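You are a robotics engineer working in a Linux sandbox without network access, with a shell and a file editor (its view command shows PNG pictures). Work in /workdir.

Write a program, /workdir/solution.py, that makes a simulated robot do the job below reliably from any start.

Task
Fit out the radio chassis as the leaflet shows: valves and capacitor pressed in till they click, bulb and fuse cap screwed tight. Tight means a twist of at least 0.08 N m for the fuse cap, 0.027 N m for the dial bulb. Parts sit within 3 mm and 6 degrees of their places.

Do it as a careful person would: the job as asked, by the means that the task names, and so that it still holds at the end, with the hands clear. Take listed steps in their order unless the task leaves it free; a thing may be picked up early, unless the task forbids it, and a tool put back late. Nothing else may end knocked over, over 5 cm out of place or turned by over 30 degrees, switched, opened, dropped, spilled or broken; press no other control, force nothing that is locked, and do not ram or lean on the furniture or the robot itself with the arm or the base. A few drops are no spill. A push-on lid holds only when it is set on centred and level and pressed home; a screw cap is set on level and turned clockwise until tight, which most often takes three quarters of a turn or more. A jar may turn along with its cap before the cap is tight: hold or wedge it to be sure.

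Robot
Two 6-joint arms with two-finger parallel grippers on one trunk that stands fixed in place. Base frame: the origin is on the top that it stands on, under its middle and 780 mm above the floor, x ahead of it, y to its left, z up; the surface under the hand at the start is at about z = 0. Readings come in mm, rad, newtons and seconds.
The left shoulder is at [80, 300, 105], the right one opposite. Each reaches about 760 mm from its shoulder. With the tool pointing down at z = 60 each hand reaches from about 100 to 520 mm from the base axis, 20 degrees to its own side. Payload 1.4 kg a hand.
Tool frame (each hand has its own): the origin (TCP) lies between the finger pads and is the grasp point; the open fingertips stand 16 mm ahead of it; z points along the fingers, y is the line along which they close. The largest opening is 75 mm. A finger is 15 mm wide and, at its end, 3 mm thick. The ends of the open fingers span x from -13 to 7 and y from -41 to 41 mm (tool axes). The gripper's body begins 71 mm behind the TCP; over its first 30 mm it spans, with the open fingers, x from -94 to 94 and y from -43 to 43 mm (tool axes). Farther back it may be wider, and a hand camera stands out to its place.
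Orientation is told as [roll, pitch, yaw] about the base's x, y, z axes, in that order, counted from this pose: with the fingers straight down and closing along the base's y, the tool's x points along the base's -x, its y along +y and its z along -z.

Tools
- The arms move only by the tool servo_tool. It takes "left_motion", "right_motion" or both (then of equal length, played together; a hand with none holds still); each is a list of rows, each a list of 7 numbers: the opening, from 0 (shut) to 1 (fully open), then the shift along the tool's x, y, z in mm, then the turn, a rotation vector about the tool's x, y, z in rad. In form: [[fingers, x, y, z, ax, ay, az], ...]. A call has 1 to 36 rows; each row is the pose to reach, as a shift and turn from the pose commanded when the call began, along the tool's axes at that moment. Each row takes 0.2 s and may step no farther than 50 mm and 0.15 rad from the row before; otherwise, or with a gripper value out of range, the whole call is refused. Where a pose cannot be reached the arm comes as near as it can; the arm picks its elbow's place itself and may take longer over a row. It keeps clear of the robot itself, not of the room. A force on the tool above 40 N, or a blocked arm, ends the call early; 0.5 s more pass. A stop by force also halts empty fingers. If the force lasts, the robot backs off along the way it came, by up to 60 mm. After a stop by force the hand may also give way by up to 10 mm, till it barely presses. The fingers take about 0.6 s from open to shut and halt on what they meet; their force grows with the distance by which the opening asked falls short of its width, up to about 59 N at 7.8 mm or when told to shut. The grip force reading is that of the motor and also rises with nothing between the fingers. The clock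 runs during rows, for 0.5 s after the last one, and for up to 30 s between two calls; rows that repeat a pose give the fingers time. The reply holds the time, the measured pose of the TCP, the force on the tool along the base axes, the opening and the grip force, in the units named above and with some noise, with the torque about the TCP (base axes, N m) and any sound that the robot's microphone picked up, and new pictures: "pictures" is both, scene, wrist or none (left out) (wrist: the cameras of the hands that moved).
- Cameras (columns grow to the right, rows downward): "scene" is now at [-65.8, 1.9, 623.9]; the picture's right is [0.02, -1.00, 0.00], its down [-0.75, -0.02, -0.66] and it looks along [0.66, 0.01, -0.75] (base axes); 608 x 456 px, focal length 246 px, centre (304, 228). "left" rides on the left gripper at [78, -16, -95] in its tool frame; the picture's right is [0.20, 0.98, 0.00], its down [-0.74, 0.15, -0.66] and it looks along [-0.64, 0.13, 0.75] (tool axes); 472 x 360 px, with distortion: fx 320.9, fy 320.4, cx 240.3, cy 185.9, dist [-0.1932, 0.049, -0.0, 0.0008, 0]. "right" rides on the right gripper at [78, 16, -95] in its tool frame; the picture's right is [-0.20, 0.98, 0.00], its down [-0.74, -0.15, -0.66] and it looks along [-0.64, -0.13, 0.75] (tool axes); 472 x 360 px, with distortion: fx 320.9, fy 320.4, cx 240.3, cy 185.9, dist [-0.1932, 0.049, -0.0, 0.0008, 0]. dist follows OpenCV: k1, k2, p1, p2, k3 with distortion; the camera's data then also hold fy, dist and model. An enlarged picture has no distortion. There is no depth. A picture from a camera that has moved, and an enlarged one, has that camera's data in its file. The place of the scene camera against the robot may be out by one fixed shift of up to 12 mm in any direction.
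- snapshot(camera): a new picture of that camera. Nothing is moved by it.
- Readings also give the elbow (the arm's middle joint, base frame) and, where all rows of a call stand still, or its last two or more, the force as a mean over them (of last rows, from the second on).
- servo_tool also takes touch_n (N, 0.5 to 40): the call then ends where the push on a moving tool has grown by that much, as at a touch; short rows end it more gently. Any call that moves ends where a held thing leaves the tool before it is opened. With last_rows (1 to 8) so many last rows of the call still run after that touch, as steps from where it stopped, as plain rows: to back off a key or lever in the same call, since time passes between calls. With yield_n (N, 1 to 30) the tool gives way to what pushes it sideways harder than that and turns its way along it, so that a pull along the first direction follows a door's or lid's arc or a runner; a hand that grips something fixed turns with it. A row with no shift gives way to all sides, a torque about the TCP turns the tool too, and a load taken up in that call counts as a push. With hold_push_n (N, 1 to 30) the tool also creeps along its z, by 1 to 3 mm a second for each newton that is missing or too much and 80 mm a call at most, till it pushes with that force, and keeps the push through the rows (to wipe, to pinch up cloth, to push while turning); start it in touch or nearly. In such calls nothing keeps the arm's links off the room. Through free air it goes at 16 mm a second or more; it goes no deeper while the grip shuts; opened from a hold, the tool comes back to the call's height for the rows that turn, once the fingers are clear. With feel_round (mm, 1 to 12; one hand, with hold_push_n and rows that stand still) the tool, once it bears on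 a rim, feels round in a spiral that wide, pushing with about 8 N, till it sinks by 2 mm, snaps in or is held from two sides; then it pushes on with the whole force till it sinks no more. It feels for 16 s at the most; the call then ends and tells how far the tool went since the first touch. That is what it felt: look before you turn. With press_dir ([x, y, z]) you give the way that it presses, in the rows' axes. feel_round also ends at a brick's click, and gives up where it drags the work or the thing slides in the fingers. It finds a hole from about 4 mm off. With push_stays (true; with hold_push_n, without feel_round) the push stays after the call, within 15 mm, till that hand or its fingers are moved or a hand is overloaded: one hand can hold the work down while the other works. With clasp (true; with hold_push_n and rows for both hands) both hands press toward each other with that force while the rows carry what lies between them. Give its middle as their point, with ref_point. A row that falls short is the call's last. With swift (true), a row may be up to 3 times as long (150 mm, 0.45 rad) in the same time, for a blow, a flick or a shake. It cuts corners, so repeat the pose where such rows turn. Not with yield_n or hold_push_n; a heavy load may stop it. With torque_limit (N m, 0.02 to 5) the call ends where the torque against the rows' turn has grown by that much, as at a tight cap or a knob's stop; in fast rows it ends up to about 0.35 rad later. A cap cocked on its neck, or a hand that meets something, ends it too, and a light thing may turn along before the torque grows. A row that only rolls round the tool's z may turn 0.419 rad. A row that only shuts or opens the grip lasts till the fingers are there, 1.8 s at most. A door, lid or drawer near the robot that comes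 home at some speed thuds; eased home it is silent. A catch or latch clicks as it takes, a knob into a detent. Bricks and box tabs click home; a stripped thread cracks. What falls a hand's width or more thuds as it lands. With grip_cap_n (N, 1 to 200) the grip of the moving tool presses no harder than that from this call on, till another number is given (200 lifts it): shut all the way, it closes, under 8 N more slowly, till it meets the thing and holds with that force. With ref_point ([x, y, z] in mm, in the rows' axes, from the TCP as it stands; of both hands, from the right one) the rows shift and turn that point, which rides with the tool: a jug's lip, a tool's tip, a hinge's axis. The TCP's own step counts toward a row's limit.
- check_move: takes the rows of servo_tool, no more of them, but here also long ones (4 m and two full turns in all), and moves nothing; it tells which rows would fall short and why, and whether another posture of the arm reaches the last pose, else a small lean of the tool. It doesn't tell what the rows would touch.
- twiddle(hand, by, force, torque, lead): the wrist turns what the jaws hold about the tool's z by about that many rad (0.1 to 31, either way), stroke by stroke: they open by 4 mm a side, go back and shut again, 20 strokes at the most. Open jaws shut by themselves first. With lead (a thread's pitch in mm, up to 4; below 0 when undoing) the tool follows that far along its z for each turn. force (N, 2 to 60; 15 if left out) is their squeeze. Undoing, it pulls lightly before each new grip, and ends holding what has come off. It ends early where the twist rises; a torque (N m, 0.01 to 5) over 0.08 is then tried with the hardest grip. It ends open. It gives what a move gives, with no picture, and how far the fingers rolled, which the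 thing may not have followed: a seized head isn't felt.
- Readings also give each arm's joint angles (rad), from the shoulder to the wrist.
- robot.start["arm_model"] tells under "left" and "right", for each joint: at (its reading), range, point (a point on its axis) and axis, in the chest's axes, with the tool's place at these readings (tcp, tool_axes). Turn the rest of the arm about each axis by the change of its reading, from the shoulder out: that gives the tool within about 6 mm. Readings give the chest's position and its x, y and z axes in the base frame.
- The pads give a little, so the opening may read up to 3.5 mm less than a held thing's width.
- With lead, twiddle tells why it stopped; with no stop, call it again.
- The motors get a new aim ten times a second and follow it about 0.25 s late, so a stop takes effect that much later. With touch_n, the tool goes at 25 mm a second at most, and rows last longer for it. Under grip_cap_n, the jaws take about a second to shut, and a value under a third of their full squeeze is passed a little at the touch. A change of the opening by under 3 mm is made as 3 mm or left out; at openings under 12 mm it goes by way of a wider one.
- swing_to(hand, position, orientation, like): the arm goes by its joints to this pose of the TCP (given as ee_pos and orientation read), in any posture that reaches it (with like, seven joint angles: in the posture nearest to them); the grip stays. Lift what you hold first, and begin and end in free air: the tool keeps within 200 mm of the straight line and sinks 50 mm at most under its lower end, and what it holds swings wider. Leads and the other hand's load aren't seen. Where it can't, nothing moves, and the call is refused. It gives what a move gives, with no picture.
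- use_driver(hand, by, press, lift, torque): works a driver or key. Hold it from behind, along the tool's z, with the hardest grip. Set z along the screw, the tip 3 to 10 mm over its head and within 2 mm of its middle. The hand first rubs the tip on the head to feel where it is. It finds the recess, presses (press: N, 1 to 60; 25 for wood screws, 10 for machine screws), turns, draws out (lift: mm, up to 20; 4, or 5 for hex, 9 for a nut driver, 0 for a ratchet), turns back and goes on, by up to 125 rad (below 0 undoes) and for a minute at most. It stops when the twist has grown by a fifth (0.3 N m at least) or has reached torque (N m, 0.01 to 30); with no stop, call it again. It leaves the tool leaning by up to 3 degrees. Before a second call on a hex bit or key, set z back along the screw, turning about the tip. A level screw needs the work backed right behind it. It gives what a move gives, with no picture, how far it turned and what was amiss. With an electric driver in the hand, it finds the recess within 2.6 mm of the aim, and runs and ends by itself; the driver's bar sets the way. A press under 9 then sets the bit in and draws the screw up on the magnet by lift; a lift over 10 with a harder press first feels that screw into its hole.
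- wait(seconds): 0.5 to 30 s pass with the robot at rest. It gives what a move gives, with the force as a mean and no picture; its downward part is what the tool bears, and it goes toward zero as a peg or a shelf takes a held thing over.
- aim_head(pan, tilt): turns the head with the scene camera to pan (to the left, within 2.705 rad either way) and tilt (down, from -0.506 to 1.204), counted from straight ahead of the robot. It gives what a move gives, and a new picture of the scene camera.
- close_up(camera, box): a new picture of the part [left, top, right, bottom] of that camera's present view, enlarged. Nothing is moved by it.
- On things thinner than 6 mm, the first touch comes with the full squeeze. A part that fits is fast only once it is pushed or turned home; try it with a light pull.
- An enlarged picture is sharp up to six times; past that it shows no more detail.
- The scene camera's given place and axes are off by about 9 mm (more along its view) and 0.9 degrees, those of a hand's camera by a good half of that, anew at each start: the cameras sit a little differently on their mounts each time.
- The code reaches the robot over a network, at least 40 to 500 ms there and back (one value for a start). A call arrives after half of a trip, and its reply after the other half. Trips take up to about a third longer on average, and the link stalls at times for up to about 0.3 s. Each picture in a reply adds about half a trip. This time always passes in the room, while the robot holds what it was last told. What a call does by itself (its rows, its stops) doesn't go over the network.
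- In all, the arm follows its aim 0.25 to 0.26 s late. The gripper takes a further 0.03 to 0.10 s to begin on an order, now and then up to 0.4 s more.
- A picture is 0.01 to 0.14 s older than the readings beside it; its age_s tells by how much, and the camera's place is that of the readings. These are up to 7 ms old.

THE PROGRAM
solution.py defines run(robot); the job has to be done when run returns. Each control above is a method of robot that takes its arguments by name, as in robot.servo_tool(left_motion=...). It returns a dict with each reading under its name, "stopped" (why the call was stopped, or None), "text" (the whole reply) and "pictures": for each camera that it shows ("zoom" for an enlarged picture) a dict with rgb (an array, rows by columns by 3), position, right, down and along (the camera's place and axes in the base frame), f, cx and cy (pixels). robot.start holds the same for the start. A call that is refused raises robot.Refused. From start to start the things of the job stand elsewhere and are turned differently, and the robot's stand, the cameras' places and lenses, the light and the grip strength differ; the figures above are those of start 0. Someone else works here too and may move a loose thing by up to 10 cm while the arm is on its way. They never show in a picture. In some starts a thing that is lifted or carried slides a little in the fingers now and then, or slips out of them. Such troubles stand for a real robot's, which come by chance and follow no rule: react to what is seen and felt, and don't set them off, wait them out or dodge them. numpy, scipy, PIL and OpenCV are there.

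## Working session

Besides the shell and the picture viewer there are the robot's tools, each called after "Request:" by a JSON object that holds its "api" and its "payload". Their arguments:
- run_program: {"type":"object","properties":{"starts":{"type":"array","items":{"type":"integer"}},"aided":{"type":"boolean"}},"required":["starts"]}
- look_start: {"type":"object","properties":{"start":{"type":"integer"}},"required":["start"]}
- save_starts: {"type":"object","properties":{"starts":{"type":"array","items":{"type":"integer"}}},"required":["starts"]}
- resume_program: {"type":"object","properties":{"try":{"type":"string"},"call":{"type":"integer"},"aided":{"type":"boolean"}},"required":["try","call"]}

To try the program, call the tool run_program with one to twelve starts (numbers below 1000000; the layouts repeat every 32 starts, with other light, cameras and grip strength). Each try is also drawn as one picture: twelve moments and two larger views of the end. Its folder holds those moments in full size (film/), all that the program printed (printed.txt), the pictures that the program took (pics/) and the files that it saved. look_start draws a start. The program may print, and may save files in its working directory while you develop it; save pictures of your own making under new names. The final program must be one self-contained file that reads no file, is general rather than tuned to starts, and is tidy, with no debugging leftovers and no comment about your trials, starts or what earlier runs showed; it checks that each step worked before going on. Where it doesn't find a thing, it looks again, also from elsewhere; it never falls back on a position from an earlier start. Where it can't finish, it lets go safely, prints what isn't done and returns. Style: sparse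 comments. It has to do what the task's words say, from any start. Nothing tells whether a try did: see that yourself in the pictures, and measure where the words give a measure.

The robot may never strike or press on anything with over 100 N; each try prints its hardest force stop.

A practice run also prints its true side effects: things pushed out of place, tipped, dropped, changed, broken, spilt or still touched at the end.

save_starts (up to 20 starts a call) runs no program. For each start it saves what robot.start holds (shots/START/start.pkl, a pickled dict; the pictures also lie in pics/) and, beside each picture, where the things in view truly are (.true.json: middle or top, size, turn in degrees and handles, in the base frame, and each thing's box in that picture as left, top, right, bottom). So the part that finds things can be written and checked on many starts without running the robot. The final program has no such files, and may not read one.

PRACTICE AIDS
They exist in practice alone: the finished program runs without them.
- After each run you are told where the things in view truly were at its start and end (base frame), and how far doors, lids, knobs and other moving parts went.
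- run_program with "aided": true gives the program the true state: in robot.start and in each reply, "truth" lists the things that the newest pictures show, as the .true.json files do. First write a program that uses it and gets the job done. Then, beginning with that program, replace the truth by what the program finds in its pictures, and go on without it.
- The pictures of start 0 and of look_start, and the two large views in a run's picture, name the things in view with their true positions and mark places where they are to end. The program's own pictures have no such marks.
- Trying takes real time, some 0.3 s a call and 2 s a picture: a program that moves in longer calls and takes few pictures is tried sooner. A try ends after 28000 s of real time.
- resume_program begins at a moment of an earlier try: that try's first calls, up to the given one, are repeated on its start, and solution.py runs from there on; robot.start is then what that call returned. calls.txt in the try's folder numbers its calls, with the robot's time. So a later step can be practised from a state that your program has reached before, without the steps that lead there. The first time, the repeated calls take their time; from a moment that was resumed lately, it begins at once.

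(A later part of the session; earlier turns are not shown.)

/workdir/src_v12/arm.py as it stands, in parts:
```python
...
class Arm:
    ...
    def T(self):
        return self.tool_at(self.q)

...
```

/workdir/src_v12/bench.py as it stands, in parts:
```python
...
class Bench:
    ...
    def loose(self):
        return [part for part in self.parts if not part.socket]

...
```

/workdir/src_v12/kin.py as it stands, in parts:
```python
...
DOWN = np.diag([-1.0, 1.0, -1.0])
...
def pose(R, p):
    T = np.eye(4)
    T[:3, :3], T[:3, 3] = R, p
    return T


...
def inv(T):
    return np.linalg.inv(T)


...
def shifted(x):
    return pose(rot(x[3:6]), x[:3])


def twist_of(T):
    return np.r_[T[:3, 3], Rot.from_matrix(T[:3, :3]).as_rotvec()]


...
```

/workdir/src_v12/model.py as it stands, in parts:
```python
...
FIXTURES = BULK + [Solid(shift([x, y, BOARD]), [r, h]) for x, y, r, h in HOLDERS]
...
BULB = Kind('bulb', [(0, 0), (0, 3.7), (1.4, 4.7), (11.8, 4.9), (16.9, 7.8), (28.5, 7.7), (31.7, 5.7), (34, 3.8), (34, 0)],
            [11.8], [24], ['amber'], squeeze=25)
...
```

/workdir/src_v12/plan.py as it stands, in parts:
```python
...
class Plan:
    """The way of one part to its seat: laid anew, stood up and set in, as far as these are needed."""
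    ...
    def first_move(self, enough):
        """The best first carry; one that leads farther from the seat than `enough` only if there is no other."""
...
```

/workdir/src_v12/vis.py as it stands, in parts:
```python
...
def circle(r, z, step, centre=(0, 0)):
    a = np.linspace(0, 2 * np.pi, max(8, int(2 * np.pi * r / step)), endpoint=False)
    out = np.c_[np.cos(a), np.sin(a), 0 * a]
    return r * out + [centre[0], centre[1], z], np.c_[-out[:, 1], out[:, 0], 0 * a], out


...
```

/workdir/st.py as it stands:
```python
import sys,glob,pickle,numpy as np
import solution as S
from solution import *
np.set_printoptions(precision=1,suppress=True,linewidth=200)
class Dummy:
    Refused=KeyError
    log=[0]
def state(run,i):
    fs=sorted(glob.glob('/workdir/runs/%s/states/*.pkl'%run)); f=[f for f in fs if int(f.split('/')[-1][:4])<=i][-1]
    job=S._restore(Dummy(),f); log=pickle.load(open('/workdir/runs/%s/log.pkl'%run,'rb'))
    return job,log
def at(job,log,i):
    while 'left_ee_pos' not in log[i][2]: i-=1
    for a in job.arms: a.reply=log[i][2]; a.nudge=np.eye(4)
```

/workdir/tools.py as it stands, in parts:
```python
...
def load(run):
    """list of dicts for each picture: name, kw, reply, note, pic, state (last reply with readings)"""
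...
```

```bash
cd /workdir && cat > t30.py <<'EOF'
from st import *
def rd(r,h): return pose(Rot.from_euler('xyz',r[h+'_orientation']).as_matrix()@DOWN,r[h+'_ee_pos'])
E=[]
for d in sorted(glob.glob('runs/02[4569]_start*')):
    log=pickle.load(open(d+'/log.pkl','rb')); last={}
    for i,(name,kw,r,_) in enumerate(log):
        if name!='servo_tool' or not isinstance(r,dict): continue
        h='left' if 'left_motion' in kw else 'right'; rows=np.array(kw[h+'_motion'])
        if h in last and len(kw)==1 and not r['stopped'] and np.abs(rows[-1,1:]).max()>0 and len(rows)!=32:
            e=twist_of(inv(rd(last[h],h)@shifted(rows[-1,1:]))@rd(r,h))
            E.append((np.linalg.norm(e[:3]),np.linalg.norm(e[3:]),np.linalg.norm(rows[-1,1:4]),np.linalg.norm(r[h+'_contact_force']),d[5:],i,len(rows),log[i-1][0],[k for k in log[i-1][1] if 'motion' not in k and k not in('box','camera')]))
        last[h]=r
a=np.array([e[:4] for e in E]); np.set_printoptions(precision=3)
print(len(a),np.percentile(a[:,0],[50,90,99,99.9]),np.percentile(a[:,1],[50,90,99,99.9]))
for key in (0,1):
    for e in sorted(E,key=lambda e:-e[key])[:14]: print('%.1f %.3f way %.0f F %.0f'%e[:4],*e[4:])
    print()
EOF
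./py t30.py; cat > t31.py <<'EOF'
from st import *
import cv2
ims=[]
for run,i in [('029_start62',84),('029_start62',126),('029_start62',165),('029_start30',85)]:
    job,log=state(run,i+1); b=[p for p in job.parts if p.kind is BULB][0]; c=job.clutter[0]
    for a in job.arms: a.partner=[]
    print(run,i,b.middle,b.T[:3,2],b.level)
    for name,solids in [('all',job.solids(b)),('no clutter',[s for s in job.solids(b) if s is not c]),('no parts',job.solids(*job.parts)),('none',FIXTURES)]:
        out=[]
        for give in (0,6,12):
            c.give=give; m=Plan(job.arms,b,job.seats[0].at(5.5),solids).first_move(2); out.append(m and (m.arm.hand,m.level,round(float(m.cost),1)))
        print('   ',name,out)
    h=(c.field<0).sum(2)*5; im=cv2.applyColorMap(np.clip(h*2,0,255).astype(np.uint8),cv2.COLORMAP_TURBO)
    for p in job.loose(): cv2.circle(im,tuple(int(v) for v in ((p.middle-c.LO)/5)[1::-1]),2,(255,255,255) if p is b else (0,255,0),-1)
    ims.append(cv2.resize(im[::-1,:135][:,::-1],None,fx=3,fy=3,interpolation=cv2.INTER_NEAREST))
cv2.imwrite('tmp/b.png',np.hstack(ims))
EOF
./py t31.py
```

```text
12591 [ 1.794  3.638  5.741 28.151] [0.007 0.015 0.022 0.033]
50.1 0.448 way 305 F 4 029_start58 508 16 close_up []
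38.7 0.151 way 491 F 5 026_start128 825 17 servo_tool []
32.6 0.178 way 26 F 20 029_start58 506 7 close_up []
30.0 0.000 way 30 F 2 029_start58 510 5 servo_tool []
30.0 0.000 way 30 F 3 029_start58 511 5 servo_tool []
30.0 0.001 way 30 F 3 029_start58 509 5 servo_tool []
30.0 0.000 way 30 F 2 029_start58 514 5 servo_tool []
30.0 0.000 way 30 F 3 029_start58 516 5 servo_tool []
29.9 0.002 way 30 F 3 029_start58 512 5 servo_tool []
29.5 0.115 way 35 F 12 029_start58 504 6 close_up []
29.2 0.002 way 30 F 3 029_start58 513 5 servo_tool []
29.0 0.010 way 30 F 4 029_start58 515 5 servo_tool []
28.9 0.020 way 37 F 10 026_start128 734 5 close_up []
27.6 0.121 way 50 F 4 024_start96 494 8 servo_tool []

50.1 0.448 way 305 F 4 029_start58 508 16 close_up []
32.6 0.178 way 26 F 20 029_start58 506 7 close_up []
38.7 0.151 way 491 F 5 026_start128 825 17 servo_tool []
27.6 0.121 way 50 F 4 024_start96 494 8 servo_tool []
29.5 0.115 way 35 F 12 029_start58 504 6 close_up []
24.0 0.101 way 50 F 7 024_start96 551 8 servo_tool []
25.4 0.100 way 50 F 3 024_start96 604 8 servo_tool []
25.7 0.097 way 50 F 1 024_start96 657 8 servo_tool []
24.9 0.096 way 50 F 5 024_start96 388 8 servo_tool []
23.1 0.090 way 50 F 4 024_start96 441 8 servo_tool []
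23.1 0.084 way 295 F 8 029_start58 502 13 close_up []
5.4 0.042 way 161 F 4 025_start101 232 15 close_up []
1.9 0.036 way 2 F 7 026_start106 368 11 servo_tool []
5.8 0.031 way 50 F 3 026_start110 259 8 servo_tool []

029_start62 84 [  61.7 -389.4    8.3] [1.  0.3 0. ] 3
    all [None, None, None]
    no clutter [None, None, None]
    no parts [None, None, None]
    none [None, None, None]
029_start62 126 [  61.4 -389.2    8.3] [ 1.   0.3 -0. ] 3
    all [None, None, None]
    no clutter [None, None, None]
    no parts [None, None, None]
    none [None, None, None]
029_start62 165 [  61.4 -389.4    8.1] [1.  0.3 0. ] 3
    all [('right', 2, 14.8), ('right', 2, 14.8), ('right', 2, 14.8)]
    no clutter [('right', 2, 14.8), ('right', 2, 14.8), ('right', 2, 14.8)]
    no parts [('right', 2, 14.8), ('right', 2, 14.8), ('right', 2, 14.8)]
    none [('right', 2, 14.7), ('right', 2, 14.7), ('right', 2, 14.7)]
029_start30 85 [  61.8 -389.4    8. ] [1.  0.3 0. ] 3
    all [('right', 2, 16.1), ('right', 2, 16.1), ('right', 2, 16.1)]
    no clutter [('right', 2, 16.1), ('right', 2, 16.1), ('right', 2, 16.1)]
    no parts [('right', 2, 16.1), ('right', 2, 16.1), ('right', 2, 16.1)]
    none [('right', 2, 16.1), ('right', 2, 16.1), ('right', 2, 16.1)]
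```

```bash
cd /workdir && ls && wc -l src/*.py && md5sum tmp/final_v1.py solution.py && cp tmp/final_v1.py solution.py && md5sum solution.py
```

```text
__pycache__
build.sh
cal2.py
cal3.py
cal_chassis.py
cal_coil.py
cal_dome.py
cal_dome2.py
cal_dome3.py
cal_fing.py
cal_fing2.py
cal_fing3.py
cal_parts.py
cal_parts2.py
chs.py
data.py
dump.py
e1.py
e10.py
e11.py
e12.py
e13.py
e2.py
e3.py
e4.py
e5.py
e6.py
e7.py
e8.py
e9.py
exp1.py
exp10.py
exp11.py
exp12.py
exp2.py
exp3.py
exp4.py
exp5.py
exp6.py
exp7.py
exp8.py
exp9.py
exp_b.py
exp_base.py
f.sh
final.py
layouts.py
lib.py
lib_old.py
mont.py
n.sh
pics
py
recs.py
runs
shots
show_parts.py
solution.py
src
src_old
src_v10
src_v11
src_v12
src_v2
src_v3
src_v4
src_v5
src_v6
src_v7
src_v8
src_v9
st.py
start0
sub.py
sv.py
t1.py
t10.py
t11.py
t12.py
t12b.py
t13.py
t14.py
t15.py
t16.py
t17.py
t18.py
t19.py
t2.py
t20.py
t21.py
t22.py
t23.py
t24.py
t25.py
t26.py
t27.py
t28.py
t29.py
t3.py
t30.py
t31.py
t4.py
t5.py
t6.py
t7.py
t8.py
t9.py
t_chassis.py
t_col.py
t_find.py
t_gt.py
t_land.py
t_plan.py
t_survey.py
tmp
tools.py
v.py
   286 src/arm.py
   181 src/bench.py
    95 src/dev.py
   298 src/find.py
   471 src/job.py
   161 src/kin.py
    88 src/look.py
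    15 src/main.py
   198 src/model.py
   235 src/plan.py
   219 src/vis.py
  2247 total
6164dd4802f7567fe57fb372b0be2d2f  tmp/final_v1.py
35a41831ac02de382654efe80f99ac03  solution.py
6164dd4802f7567fe57fb372b0be2d2f  solution.py
```

```bash
cd /workdir && cat src/job.py
```

```text
# ---------------------------------------------------------------- the job

STEPS = [(BULB, 'bulb'), (FUSE, 'fuse'), (CAP, 'fuse'), (LARGE, 'large valve'), (CAPACITOR, 'capacitor'), (RED, 'red valve')]
STEPS += [(kind, socket) for kind in (SMALL, CAN) for socket in ('left', 'middle', 'right')]
STEPS += [(COPPER, 'copper coil'), (SILVER, 'silver coil')]
CLICKING = [LARGE, CAPACITOR, RED, SMALL]
# the foot's height when set on the thread and when tight, and the squeeze and twist to screw with
THREADS = {BULB: (5.5, -0.5, 22, 0.06), CAP: (16.5, 10.5, 30, 0.16)}
PITCH = 2.0
# how a part may sit in the fingers, and how it may slide there, in the tool's axes
PLAY, SLIDE = np.array([1.5, 0.8, 1.5, 0.012, 0.03, 0.012]), np.array([6, 0.3, 6, 0.005, 0.15, 0.005])
# how a part may stand in its socket, and how it may be off when sunk too little or when knocked
SEATED, RAISED, KNOCKED = [0.7, 0.7, 3, 0.02, 0.02, 0.02], [0.5, 0.5, 5, 0.02, 0.02, 0.01], [6, 6, 5, 0.25, 0.25, 0.1]


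class Seat:
    """Where a part is to end."""

    def __init__(self, kind, name):
        self.kind, self.name, self.effort = kind, name, 0
        self.tries, self.clicked, self.drift = 0, False, np.zeros(3)
        self.T = shift([*SOCKETS[name][:2], PLATE + 0.7])
        self.mouth = SOCKETS[name][4] - 0.7
        self.rest, self.home = THREADS.get(kind, (0, 0))[:2]

    def at(self, height):
        return shift(height * UP) @ self.T

    def offset(self, T):
        return T[:3, 3] - self.T[:3, 3]

    def holds(self, T):
        return alike(self.kind, T, self.at(self.home), 2.6, 0.09)

    def takes(self, T):
        """Whether a part that stands so can be pressed or screwed home."""
        return alike(self.kind, T, self.at(self.home + 3), 5.5, 0.15)

    def wedges(self, T):
        """Whether a part that stands so would take the chassis along if it were lifted."""
        (x, y, z), start = self.offset(T), self.mouth if self.kind is FUSE else self.rest
        return self.kind in (FUSE, *THREADS) and z < start - 2 and np.hypot(x, y) < 4 and T[2, 2] > 0.95


class Hands(Bench):
    """Taking parts up, measuring them in the fingers and setting them down."""

    def confirm(self, arm, part):
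        """Looks at the part from close by, and tells whether it is as it was thought to be."""
        kind, before, cover = part.kind, part.T, self.cover(part)
        view = arm.look_at(kind.frame(before, 10))
        if share_seen(kind, before, view, cover) < 0.4:
            self.note('hidden', kind.name)
            return True
        spread = leeway(kind, before) + [0, 0, 2.5 if floor_at(*before[:2, 3]) == PLATE else 0.7, 0.005, 0.005, 0]
        fit = refind(kind, before, view, spread, spread * [2, 2, 1, 1, 1, 1], cover)
        if not kind.spot and kind is not FUSE:
            other = refind(kind, flipped(kind, fit.T), view, spread, spread * [2, 2, 1, 1, 1, 1], cover)
            self.note('flip', other.evidence - fit.evidence)
            fit = other if other.evidence > fit.evidence + 0.04 * fit.count else fit
        self.note('confirm', kind.name, fit.score, fit.count, 'moved', ((fit.T - before) @ kind.middle)[:3, 3], np.degrees(angle_between(fit.T[:3, 2], before[:3, 2])), draw=(view, kind, fit.T))
        if fit.score < 0.45:
            self.forget(part)
            raise Trouble('the %s is not where it was' % kind.name)
        part.T = fit.T
        if kind.spot and (T := right_way(kind, fit.T, view, cover)) is not None:
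            self.note('ends', 'as thought' if alike(kind, T, fit.T, 6, 0.15) else 'TURNED OVER')
            part.T, part.ends_known = T, True
        return alike(kind, part.T, before, 6, 0.15)

    def tell_ends(self, part):
        """Looks along a lying part, to see which end is which."""
        for arm in sorted(self.arms, key=lambda arm: -arm.side * part.middle[1]):
            for way in (220, -220):
                tool = None if part.ends_known else self.vantage(arm, part.middle, way * part.T[:3, 2] + 180 * UP)
                if tool is not None:
                    self.park(self.arms[arm.side > 0])
                    self.go(arm, tool)
                    self.confirm(arm, part)
        part.ends_known = True

    def take(self, part, move):
        arm, kind, planned = move.arm, part.kind, part.T
        width = grip_width(kind, move.hold)
        self.park(self.arms[arm.side > 0])
        arm.grip = min(1, (width + 11) / FULL)
        self.go(arm, move.pick @ shift([0, 0, -50]))
        if not self.confirm(arm, part):
            return False
        pick = part.T @ inv(planned) @ move.pick
        arm.glide(pick @ shift([0, 0, -40]), pick @ shift([0, 0, -10]))
        arm.glide(pick, step=5)
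        self.note('at', arm.T[:3, 3] - pick[:3, 3], arm=arm)
        arm.open_to(0, 1, grip_cap_n=kind.squeeze)
        if not -5 < arm.opening - width < 3:
            self.note('missed', width, arm=arm)
            self.forget(part)
            self.withdraw(arm, width + 11)
            raise Trouble('the fingers missed the %s' % kind.name)
        arm.load, arm.hold, arm.clicked, part.likeness = part, pinched(kind, inv(arm.T) @ part.T), False, None
        return True

    def lift(self, arm):
        x, y, z = arm.held[:3, 3]
        height = max(30, PLATE + arm.load.kind.rise - z) if floor_at(x, y) == PLATE else 30
        arm.glide(shift(height * UP) @ arm.T)

    def measure_hold(self, arm, view=None):
        """Measures how the load sits in the fingers, and tells whether it could be made out."""
        part, kind = arm.load, arm.load.kind
        if not arm.laden:
            raise Trouble('the %s has left the fingers' % kind.name)
        view = view or arm.look_at(kind.frame(arm.held, 8))
        tool = view.T @ inv(arm.lens)
        if share_seen(kind, tool @ arm.hold, view, self.cover(part)) < 0.08:
            self.note('hidden in hand', kind.name)
            return True
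        for stray, least in ((SLIDE, 0.52), (2.5 * SLIDE, 0.42)):
            fit = refind(kind, tool @ pinched(kind, arm.hold), view, PLAY, stray, self.cover(part), tool[:3, :3])
            self.note('hold', fit.score, fit.count, 'slid', (inv(tool) @ fit.T - arm.hold)[:3, 3], np.degrees(angle_between(fit.T[:3, 2], (tool @ arm.hold)[:3, 2])), arm=arm, draw=(view, kind, fit.T))
            if fit.score > least:
                arm.hold = inv(tool) @ fit.T
                return True
        return False

    def sight(self, arm, points, free=False):
        """Measures the hand against the chassis; gives a close view of the points."""
        wide, close = arm.look(), arm.look_at(points)
        bodies, given, found = self.bodies(arm.load) + ([(arm.load.kind.block, arm.held)] if arm.load else []), wide.T, []
        for start, coarse, spread in [(given, [], (3, 0.01)), (inv(arm.nudge) @ given, [6, 4, 3], (6, 0.02))]:
            wide.T = start
            found.append((locate([wide, close], coarse + [2, 1.5, 1, 0.5], spread, bodies), wide.T))
            if found[0][0].score > 0.65:
                break
        fit, wide.T = max(found, key=lambda entry: entry[0].score)
        close.T = wide.T
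        self.note('sight', fit.score, fit.count, (wide.T @ inv(arm.lens) - arm.T)[:3, 3], 'tries', len(found))
        if fit.score < 0.4:
            raise Trouble('the %s hand cannot make out the chassis' % arm.hand)
        if free and fit.score > 0.55:
            arm.add_sighting(wide, fit.information)
        tool = wide.T @ inv(arm.lens)
        arm.nudge = tool @ inv(arm.T) @ arm.nudge
        close.covers = hand_covers(tool, arm.opening)
        return close

    def withdraw(self, arm, opening, part=None):
        """Opens the fingers and draws them straight back."""
        arm.open_to(opening, 3)
        tools = arm.T @ shift(np.outer([30, 40, 50], -UP))
        q = arm.joints_for(tools)
        clear = (arm.room(q) > 0.02) & (arm.gaps(q, opening, self.solids(part)) > 0)
        arm.glide(tools[max(0, clear.cumprod().sum() - 1)], step=10)

    def let_go(self, arm):
        part, arm.load = arm.load, None
        self.withdraw(arm, grip_width(part.kind, arm.hold) + 8, part)

    @staticmethod
    def tool_for(arm, T):
        """The tool's pose that gives its load the pose T."""
        return aligned(arm.load.kind, T, arm.held) @ inv(arm.hold)

    def bring(self, arm, plan, levels):
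        """Takes the load to over the best place for it as it sits in the fingers; gives that place."""
        part = arm.load
        for _ in range(4):
            hold = arm.hold
            part.level, goal, put = plan.best_put(arm, hold, levels)
            self.go(arm, shift((30 if part.level else part.kind.rise) * UP) @ put)
            self.measure_hold(arm)
            if alike(part.kind, hold, arm.hold, 3, 0.08):
                break
        return goal

    def set_down(self, arm, goal):
        part = arm.load
        arm.glide(self.tool_for(arm, shift(12 * UP) @ goal))
        arm.glide(self.tool_for(arm, shift(3 * UP) @ goal), step=4)
        arm.push(1.5, 5)
        self.note('down', (arm.held - goal)[:3, 3], arm.held[:3, 2], arm=arm)
        part.T = shift(((arm.held - goal) @ part.kind.middle)[:3, 3] * [1, 1, 0]) @ goal
        self.let_go(arm)
        if 0.1 < abs(goal[2, 2]) < 0.95:
            self.forget(part)
            raise Trouble('the %s had to be set down at a slant' % part.kind.name)

    def free_hands(self):
        """Sets down what a hand still holds, unless it stands in its socket; forgets where a part is that has left it."""
        for arm in self.arms:
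            part = arm.load
            if part and arm.laden and (part.kind is CAN or not part.socket):
                part.socket = None
                self.lift(arm)
                self.set_down(arm, self.bring(arm, Plan(self.arms, part, None, self.solids(part)), [1, 2, 3]))
                part.level = 3
            elif part or arm.grip == 0:
                if part:
                    part.T, part.level, arm.load = arm.held, 3, None
                    if floor_at(*part.T[:2, 3]) < PLATE or part.T[2, 3] > PLATE + 20:
                        self.forget(part)
                self.withdraw(arm, arm.opening + 9, part)

    def lower_loads(self):
        """Lowers what a hand still holds onto whatever is below it, and lets go."""
        for arm in self.arms:
            if arm.load:
                for _ in range(5 if arm.laden else 0):
                    arm.push(2, 25)
                self.let_go(arm)


class Job(Hands):
    def __init__(self, robot):
        super().__init__(robot)
        self.seats = [Seat(*step) for step in STEPS]
        self.setbacks = (Trouble, robot.Refused, ValueError, LookupError)

    def part_in(self, seat):
        return next((part for part in self.parts if part.kind is seat.kind and part.socket == seat.name), None)

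    def undone(self):
        return [seat for seat in self.seats if not (self.part_in(seat) and self.part_in(seat).home)]

    def fit_out(self):
        """Takes the steps in their order, and goes back to one whose part has come loose."""
        chores, seat = [self.survey, self.check_table], self.seats[0]
        while seat.effort < 40:
            try:
                while chores:
                    chores.pop(0)()
                if not self.undone():
                    return
                seat = self.undone()[0]
                seat.effort += 1
                if self.advance(seat):
                    self.note('DONE', seat.kind.name, seat.name)
                    seat.tries, chores = 0, [self.check_table, self.inspect]
            except self.setbacks as trouble:
                self.note('TROUBLE', trouble)
                print('Setback with the %s: %s' % (seat.kind.name, trouble))
                seat.effort += 4
                chores = [self.free_hands, self.survey, self.check_table]
                plugged = [part for part in self.parts if part.socket and part.kind in CLICKING]
                if isinstance(trouble, Loosened) and plugged:
                    plugged[np.argmin([np.linalg.norm(part.middle - trouble.place) for part in plugged])].home = False
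        raise Trouble('the %s does not get home' % seat.kind.name)

    def inspect(self):
        """Looks from close by at each fitted part that the scene camera should show in its place and does not."""
        view = self.scene(corners([-80, -165, PLATE], [80, 165, 150]))
        locate([view], [2, 1, 0.5], (3, 0.005), self.bodies())
        uppermost = {seat.name: (seat, part) for seat in self.seats if (part := self.part_in(seat))}
        for seat, part in uppermost.values():
            if part.home and part.kind not in THREADS and share_seen(part.kind, part.T, view, self.cover(part)) > 0.4:
                fit = fit_part(part.kind, part.T, [view], SEATED, [2, 1.5, 1, 0.5], self.cover(part))
                self.note('inspect', part.kind.name, part.socket, fit.score, fit.count, ((fit.T - part.T) @ part.kind.middle)[:3, 3], angle_between(fit.T[:3, 2], part.T[:3, 2]))
                if fit.score < 0.45:
                    self.look_over(part, seat)

    def look_over(self, part, seat):
        arm = self.arms[int(part.middle[1] < self.stand[1, 3])]
        tool = self.vantage(arm, part.middle, [-110, 40 * arm.side, 200])
        part.home = False
        if tool is not None:
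            self.go(arm, tool)
            self.examine(arm, part, seat)
            part.home = seat.holds(part.T)
            self.park(arm)

    def stand_down(self):
        for chore in (self.free_hands, self.lower_loads, self.park):
            try:
                chore()
            except self.setbacks as trouble:
                print('Setback in standing down: %s' % trouble)

    def advance(self, seat):
        """Makes one carry, or one try at getting home what stands in the socket; tells whether the step is done."""
        part = self.part_in(seat)
        if part and not seat.wedges(part.T) and (seat.tries > 1 or not seat.takes(part.T)):
            self.note('NOT HOME')
            part.socket = None
        elif part and part.kind in THREADS:
            part.home = self.screw(part, seat)
            seat.tries += 1
            return part.home
        for part in self.loose():
            if part.kind is seat.kind and not part.ends_known and abs(part.T[2, 2]) < 0.8:
                self.tell_ends(part)
        plan, move = self.choose(seat)
        arm, part = move.arm, plan.part
        self.note('move', part.kind.name, arm.hand, 'level', move.level, 'cost %.1f tilt %.0f' % (move.cost, np.degrees(np.arctan2(-move.hold[0, 2], -move.hold[2, 2]))), 'for', seat.name)
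        if not self.take(part, move):
            return False
        if not part.socket:
            self.lift(arm)
            self.measure_hold(arm)
            goal = self.bring(arm, plan, range(move.level, 4))
            if part.level:
                self.set_down(arm, goal)
                part.level = 3 if plan.seat is None else part.level
                return False
            self.enter(arm, seat)
        part.socket, seat.tries = seat.name, seat.tries + 1
        part.home = self.insert(arm, seat)
        return part.home

    def choose(self, seat):
        """The next carry: of a part for this seat, or of one that is in its way."""
        parts = [part for part in self.parts if part.kind is seat.kind and part.socket in (None, seat.name)]
        if not parts:
            raise Trouble('no %s was found' % seat.kind.name)
        parts, goal = [part for part in parts if part.level < 3] or parts, seat.at(seat.rest)
        for give in (0, 6, 12):
            self.clutter[0].give = give
            plans = [Plan(self.arms, part, goal, self.solids(part)) for part in parts]
            options = [(plan, move) for plan in plans if (move := plan.first_move(plan.part.level - 1))]
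            if options:
                return min(options, key=lambda option: option[1].cost)
            for part in parts:
                others = [other for other in self.loose() if other is not part]
                others = sorted(others, key=lambda other: np.linalg.norm(other.middle - part.middle))[:4]
                for group in [[other] for other in others] + [others]:
                    if Plan(self.arms, part, goal, self.solids(part, *group)).first_move(2):
                        for other in group:
                            plan = Plan(self.arms, other, None, self.solids(other))
                            if move := plan.first_move(1):
                                return plan, move
        raise Trouble('the %s cannot be got at' % seat.kind.name)

    def foot_over(self, arm, seat, free=False):
        """Measures how the load's foot stands against its seat."""
        points = np.vstack([seat.kind.frame(arm.held, 6), apply(seat.at(seat.mouth), corners([-22, -22, -8], [22, 22, 0]))])
        if not self.measure_hold(arm, self.sight(arm, points, free)):
            raise Trouble('the %s cannot be made out in the fingers' % seat.kind.name)
        self.note('FOOT', seat.offset(arm.held), arm.held[:2, 2], self.true(seat))
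        return seat.offset(arm.held)

    def enter(self, arm, seat):
        """Gets the load's foot into the socket's mouth."""
        seat.tries, seat.clicked, seat.drift = 0, False, np.zeros(3)
        self.foot_over(arm, seat, True)
        if seat.kind in (CAP, CAN):
            arm.glide(self.tool_for(arm, seat.at(seat.rest + seat.kind.rise - 4)), step=5)
        for _ in range(6):
            arm.glide(self.tool_for(arm, seat.at(seat.mouth + 9)), step=8)
            self.foot_over(arm, seat, True)
            arm.glide(self.tool_for(arm, seat.at(seat.mouth + 4.5)), step=3)
            arm.glide(self.tool_for(arm, seat.at(seat.mouth + 2)), step=3)
            if self.slip_over(arm, seat) if seat.kind is CAN else self.feel_in(arm, seat):
                return
            arm.glide(shift(8 * UP) @ arm.T, step=4)
        raise Trouble('the %s does not go into its socket' % seat.kind.name)

    def slip_over(self, arm, seat):
        arm.sway(arm.held[:3, 3], seat.offset(arm.held) - seat.mouth * UP + seat.drift)
        foot = self.foot_over(arm, seat)
        seat.drift = np.clip(seat.drift + foot * [0.6, 0.6, 0], -3, 3)
        return foot[2] < seat.mouth - 1

    def feel_in(self, arm, seat):
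        foot = seat.offset(arm.held) - arm.inward
        arm.push(2, 3)
        if seat.offset(arm.held)[2] < seat.mouth - 4 and self.foot_over(arm, seat)[2] < seat.mouth - 2.2:
            return True
        for width in (3, 3.5, 4.5):
            arm.stir(-foot, width, 2, 32)
            foot = self.foot_over(arm, seat)
            if foot[2] < seat.mouth - 2.2 or (seat.kind is CAP and width > 3 and np.hypot(*foot[:2]) < 2):
                return True
            if np.hypot(*foot[:2]) > 6 or arm.held[2, 2] < 0.997:
                break
        return False

    def sink(self, arm, seat):
        """Works the load down its socket."""
        if seat.kind is FUSE:
            for force in (7, 11, 15, 19, 23):
                if seat.offset(arm.held)[2] > -0.8:
                    arm.wriggle(seat.at(seat.mouth)[:3, 3], force)
                    self.note('sink', force, seat.offset(arm.held), arm=arm)
        elif seat.kind not in THREADS:
            for force in (4, 8, 12):
                arm.stir([0, 0, 0], 2.5, force, 14)
                self.note('sink', force, seat.offset(arm.held), arm=arm)
                if self.foot_over(arm, seat)[2] < (4 if seat.kind in CLICKING else 1.5):
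                    break

    def press(self, arm):
        """Presses down harder and harder, till a click."""
        for force in (18, 24, 30):
            if not arm.clicked:
                arm.push(force, 6)
                self.note('press', force, arm=arm)

    def insert(self, arm, seat):
        """Takes the load down its socket and lets go; tells whether it is home."""
        part, kind = arm.load, seat.kind
        self.sink(arm, seat)
        height = seat.rest if kind in THREADS else max(seat.offset(arm.held)[2], 0)
        if kind in CLICKING:
            self.press(arm)
        arm.push(1, 8)
        part.T = seat.at(0 if arm.clicked else height)
        seat.clicked |= arm.clicked
        self.let_go(arm)
        self.examine(arm, part, seat)
        return seat.holds(part.T) and (seat.clicked if kind in CLICKING else kind not in THREADS and seat.offset(part.T)[2] < 1.5)

    def examine(self, arm, part, seat):
        """Measures how the part stands in its socket."""
        kind, T = part.kind, seat.at(seat.offset(part.T)[2])
        view = self.sight(arm, kind.frame(T, 12), True)
        fit = refind(kind, T, view, SEATED, RAISED, self.cover(part))
        if fit.score < 0.55:
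            fit = refind(kind, fit.T, view, SEATED, KNOCKED, self.cover(part))
        self.note('EXAMINE', fit.score, fit.count, seat.offset(fit.T), fit.T[:2, 2], self.true(seat), draw=(view, kind, fit.T))
        if fit.score < 0.45:
            self.forget(part)
            raise Trouble('the %s did not stay in its socket' % kind.name)
        part.T = fit.T

    def sweep(self, part, seat):
        """The arm and the tool's poses, 5 degrees apart and clockwise, for the best stroke."""
        kind, best, left = part.kind, (np.inf,), seat.offset(part.T)[2] - seat.home
        turned = seat.at(seat.offset(part.T)[2] + 0.5) @ about(2, -np.radians(np.arange(0, 360, 5)))
        for arm in self.arms:
            for tilt in (0, 10, 20, 30):
                tools = turned @ inv(hold_of(kind.grips[0], tilt, 6))
                cost = cost_of(arm, [(shift(-depth * UP) @ tools, 2 * kind.radius + 9) for depth in (0, left)], self.solids(part))
                for count in (25, 19, 13, 9):
                    windows = (np.arange(72)[:, None] + np.arange(count)) % 72
                    worst = cost[windows].max(1) + 60 / count + 0.02 * tilt
                    if worst.min() < best[0]:
                        best = (worst.min(), arm, tools[windows[worst.argmin()]])
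        if np.isinf(best[0]):
            raise Trouble('there is no room to turn the %s' % kind.name)
        return best[1:]

    def screw(self, part, seat):
        """Turns the part clockwise, stroke by stroke, till twice in a row the twist stops the hand."""
        kind, width = part.kind, 2 * part.kind.radius
        (arm, tools), (squeeze, twist) = self.sweep(part, seat), THREADS[kind][2:]
        self.park(self.arms[arm.side > 0])
        arm.grip = (width + 9) / FULL
        self.go(arm, tools[0] @ shift([0, 0, -35]))
        self.sight(arm, kind.frame(part.T, 15), True)
        arm.glide(tools[0], step=8)
        turned, stops, height = 0.0, 0, seat.offset(part.T)[2]
        while stops < 2 and turned < 28:
            lower = shift(-min(PITCH * turned / (2 * np.pi), height - seat.home) * UP)
            part.T = lower @ seat.at(height)
            arm.glide(lower @ tools[0])
            arm.open_to(0, 1, grip_cap_n=squeeze)
            if abs(arm.opening - width + 1) > 3:
                break
            T = arm.T
            turns = [seat.at(-min(k, 3)) @ about(2, -np.radians(5 * k)) @ inv(seat.T) @ T for k in range(1, len(tools))]
            stopped = arm.trace(T, turns, torque_limit=twist)['stopped']
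            angle = -twist_of(arm.T @ inv(T))[5]
            turned += max(angle, 0.2)
            stops = 0 if 'torque' not in (stopped or '') else stops + 1 if angle < 0.45 else 1
            self.note('stroke', np.degrees(angle), 'dz', (arm.T - T)[2, 3], self.true(seat) if stopped else '', arm=arm)
            arm.open_to(width + 9, 1)
            arm.follow(arm.joints_for(lower @ tools[np.clip(round(np.degrees(angle) / 5), 0, len(tools) - 1)::-1]), step=20)
        self.withdraw(arm, width + 9, part)
        self.examine(arm, part, seat)
        return stops == 2 and seat.holds(part.T)
```

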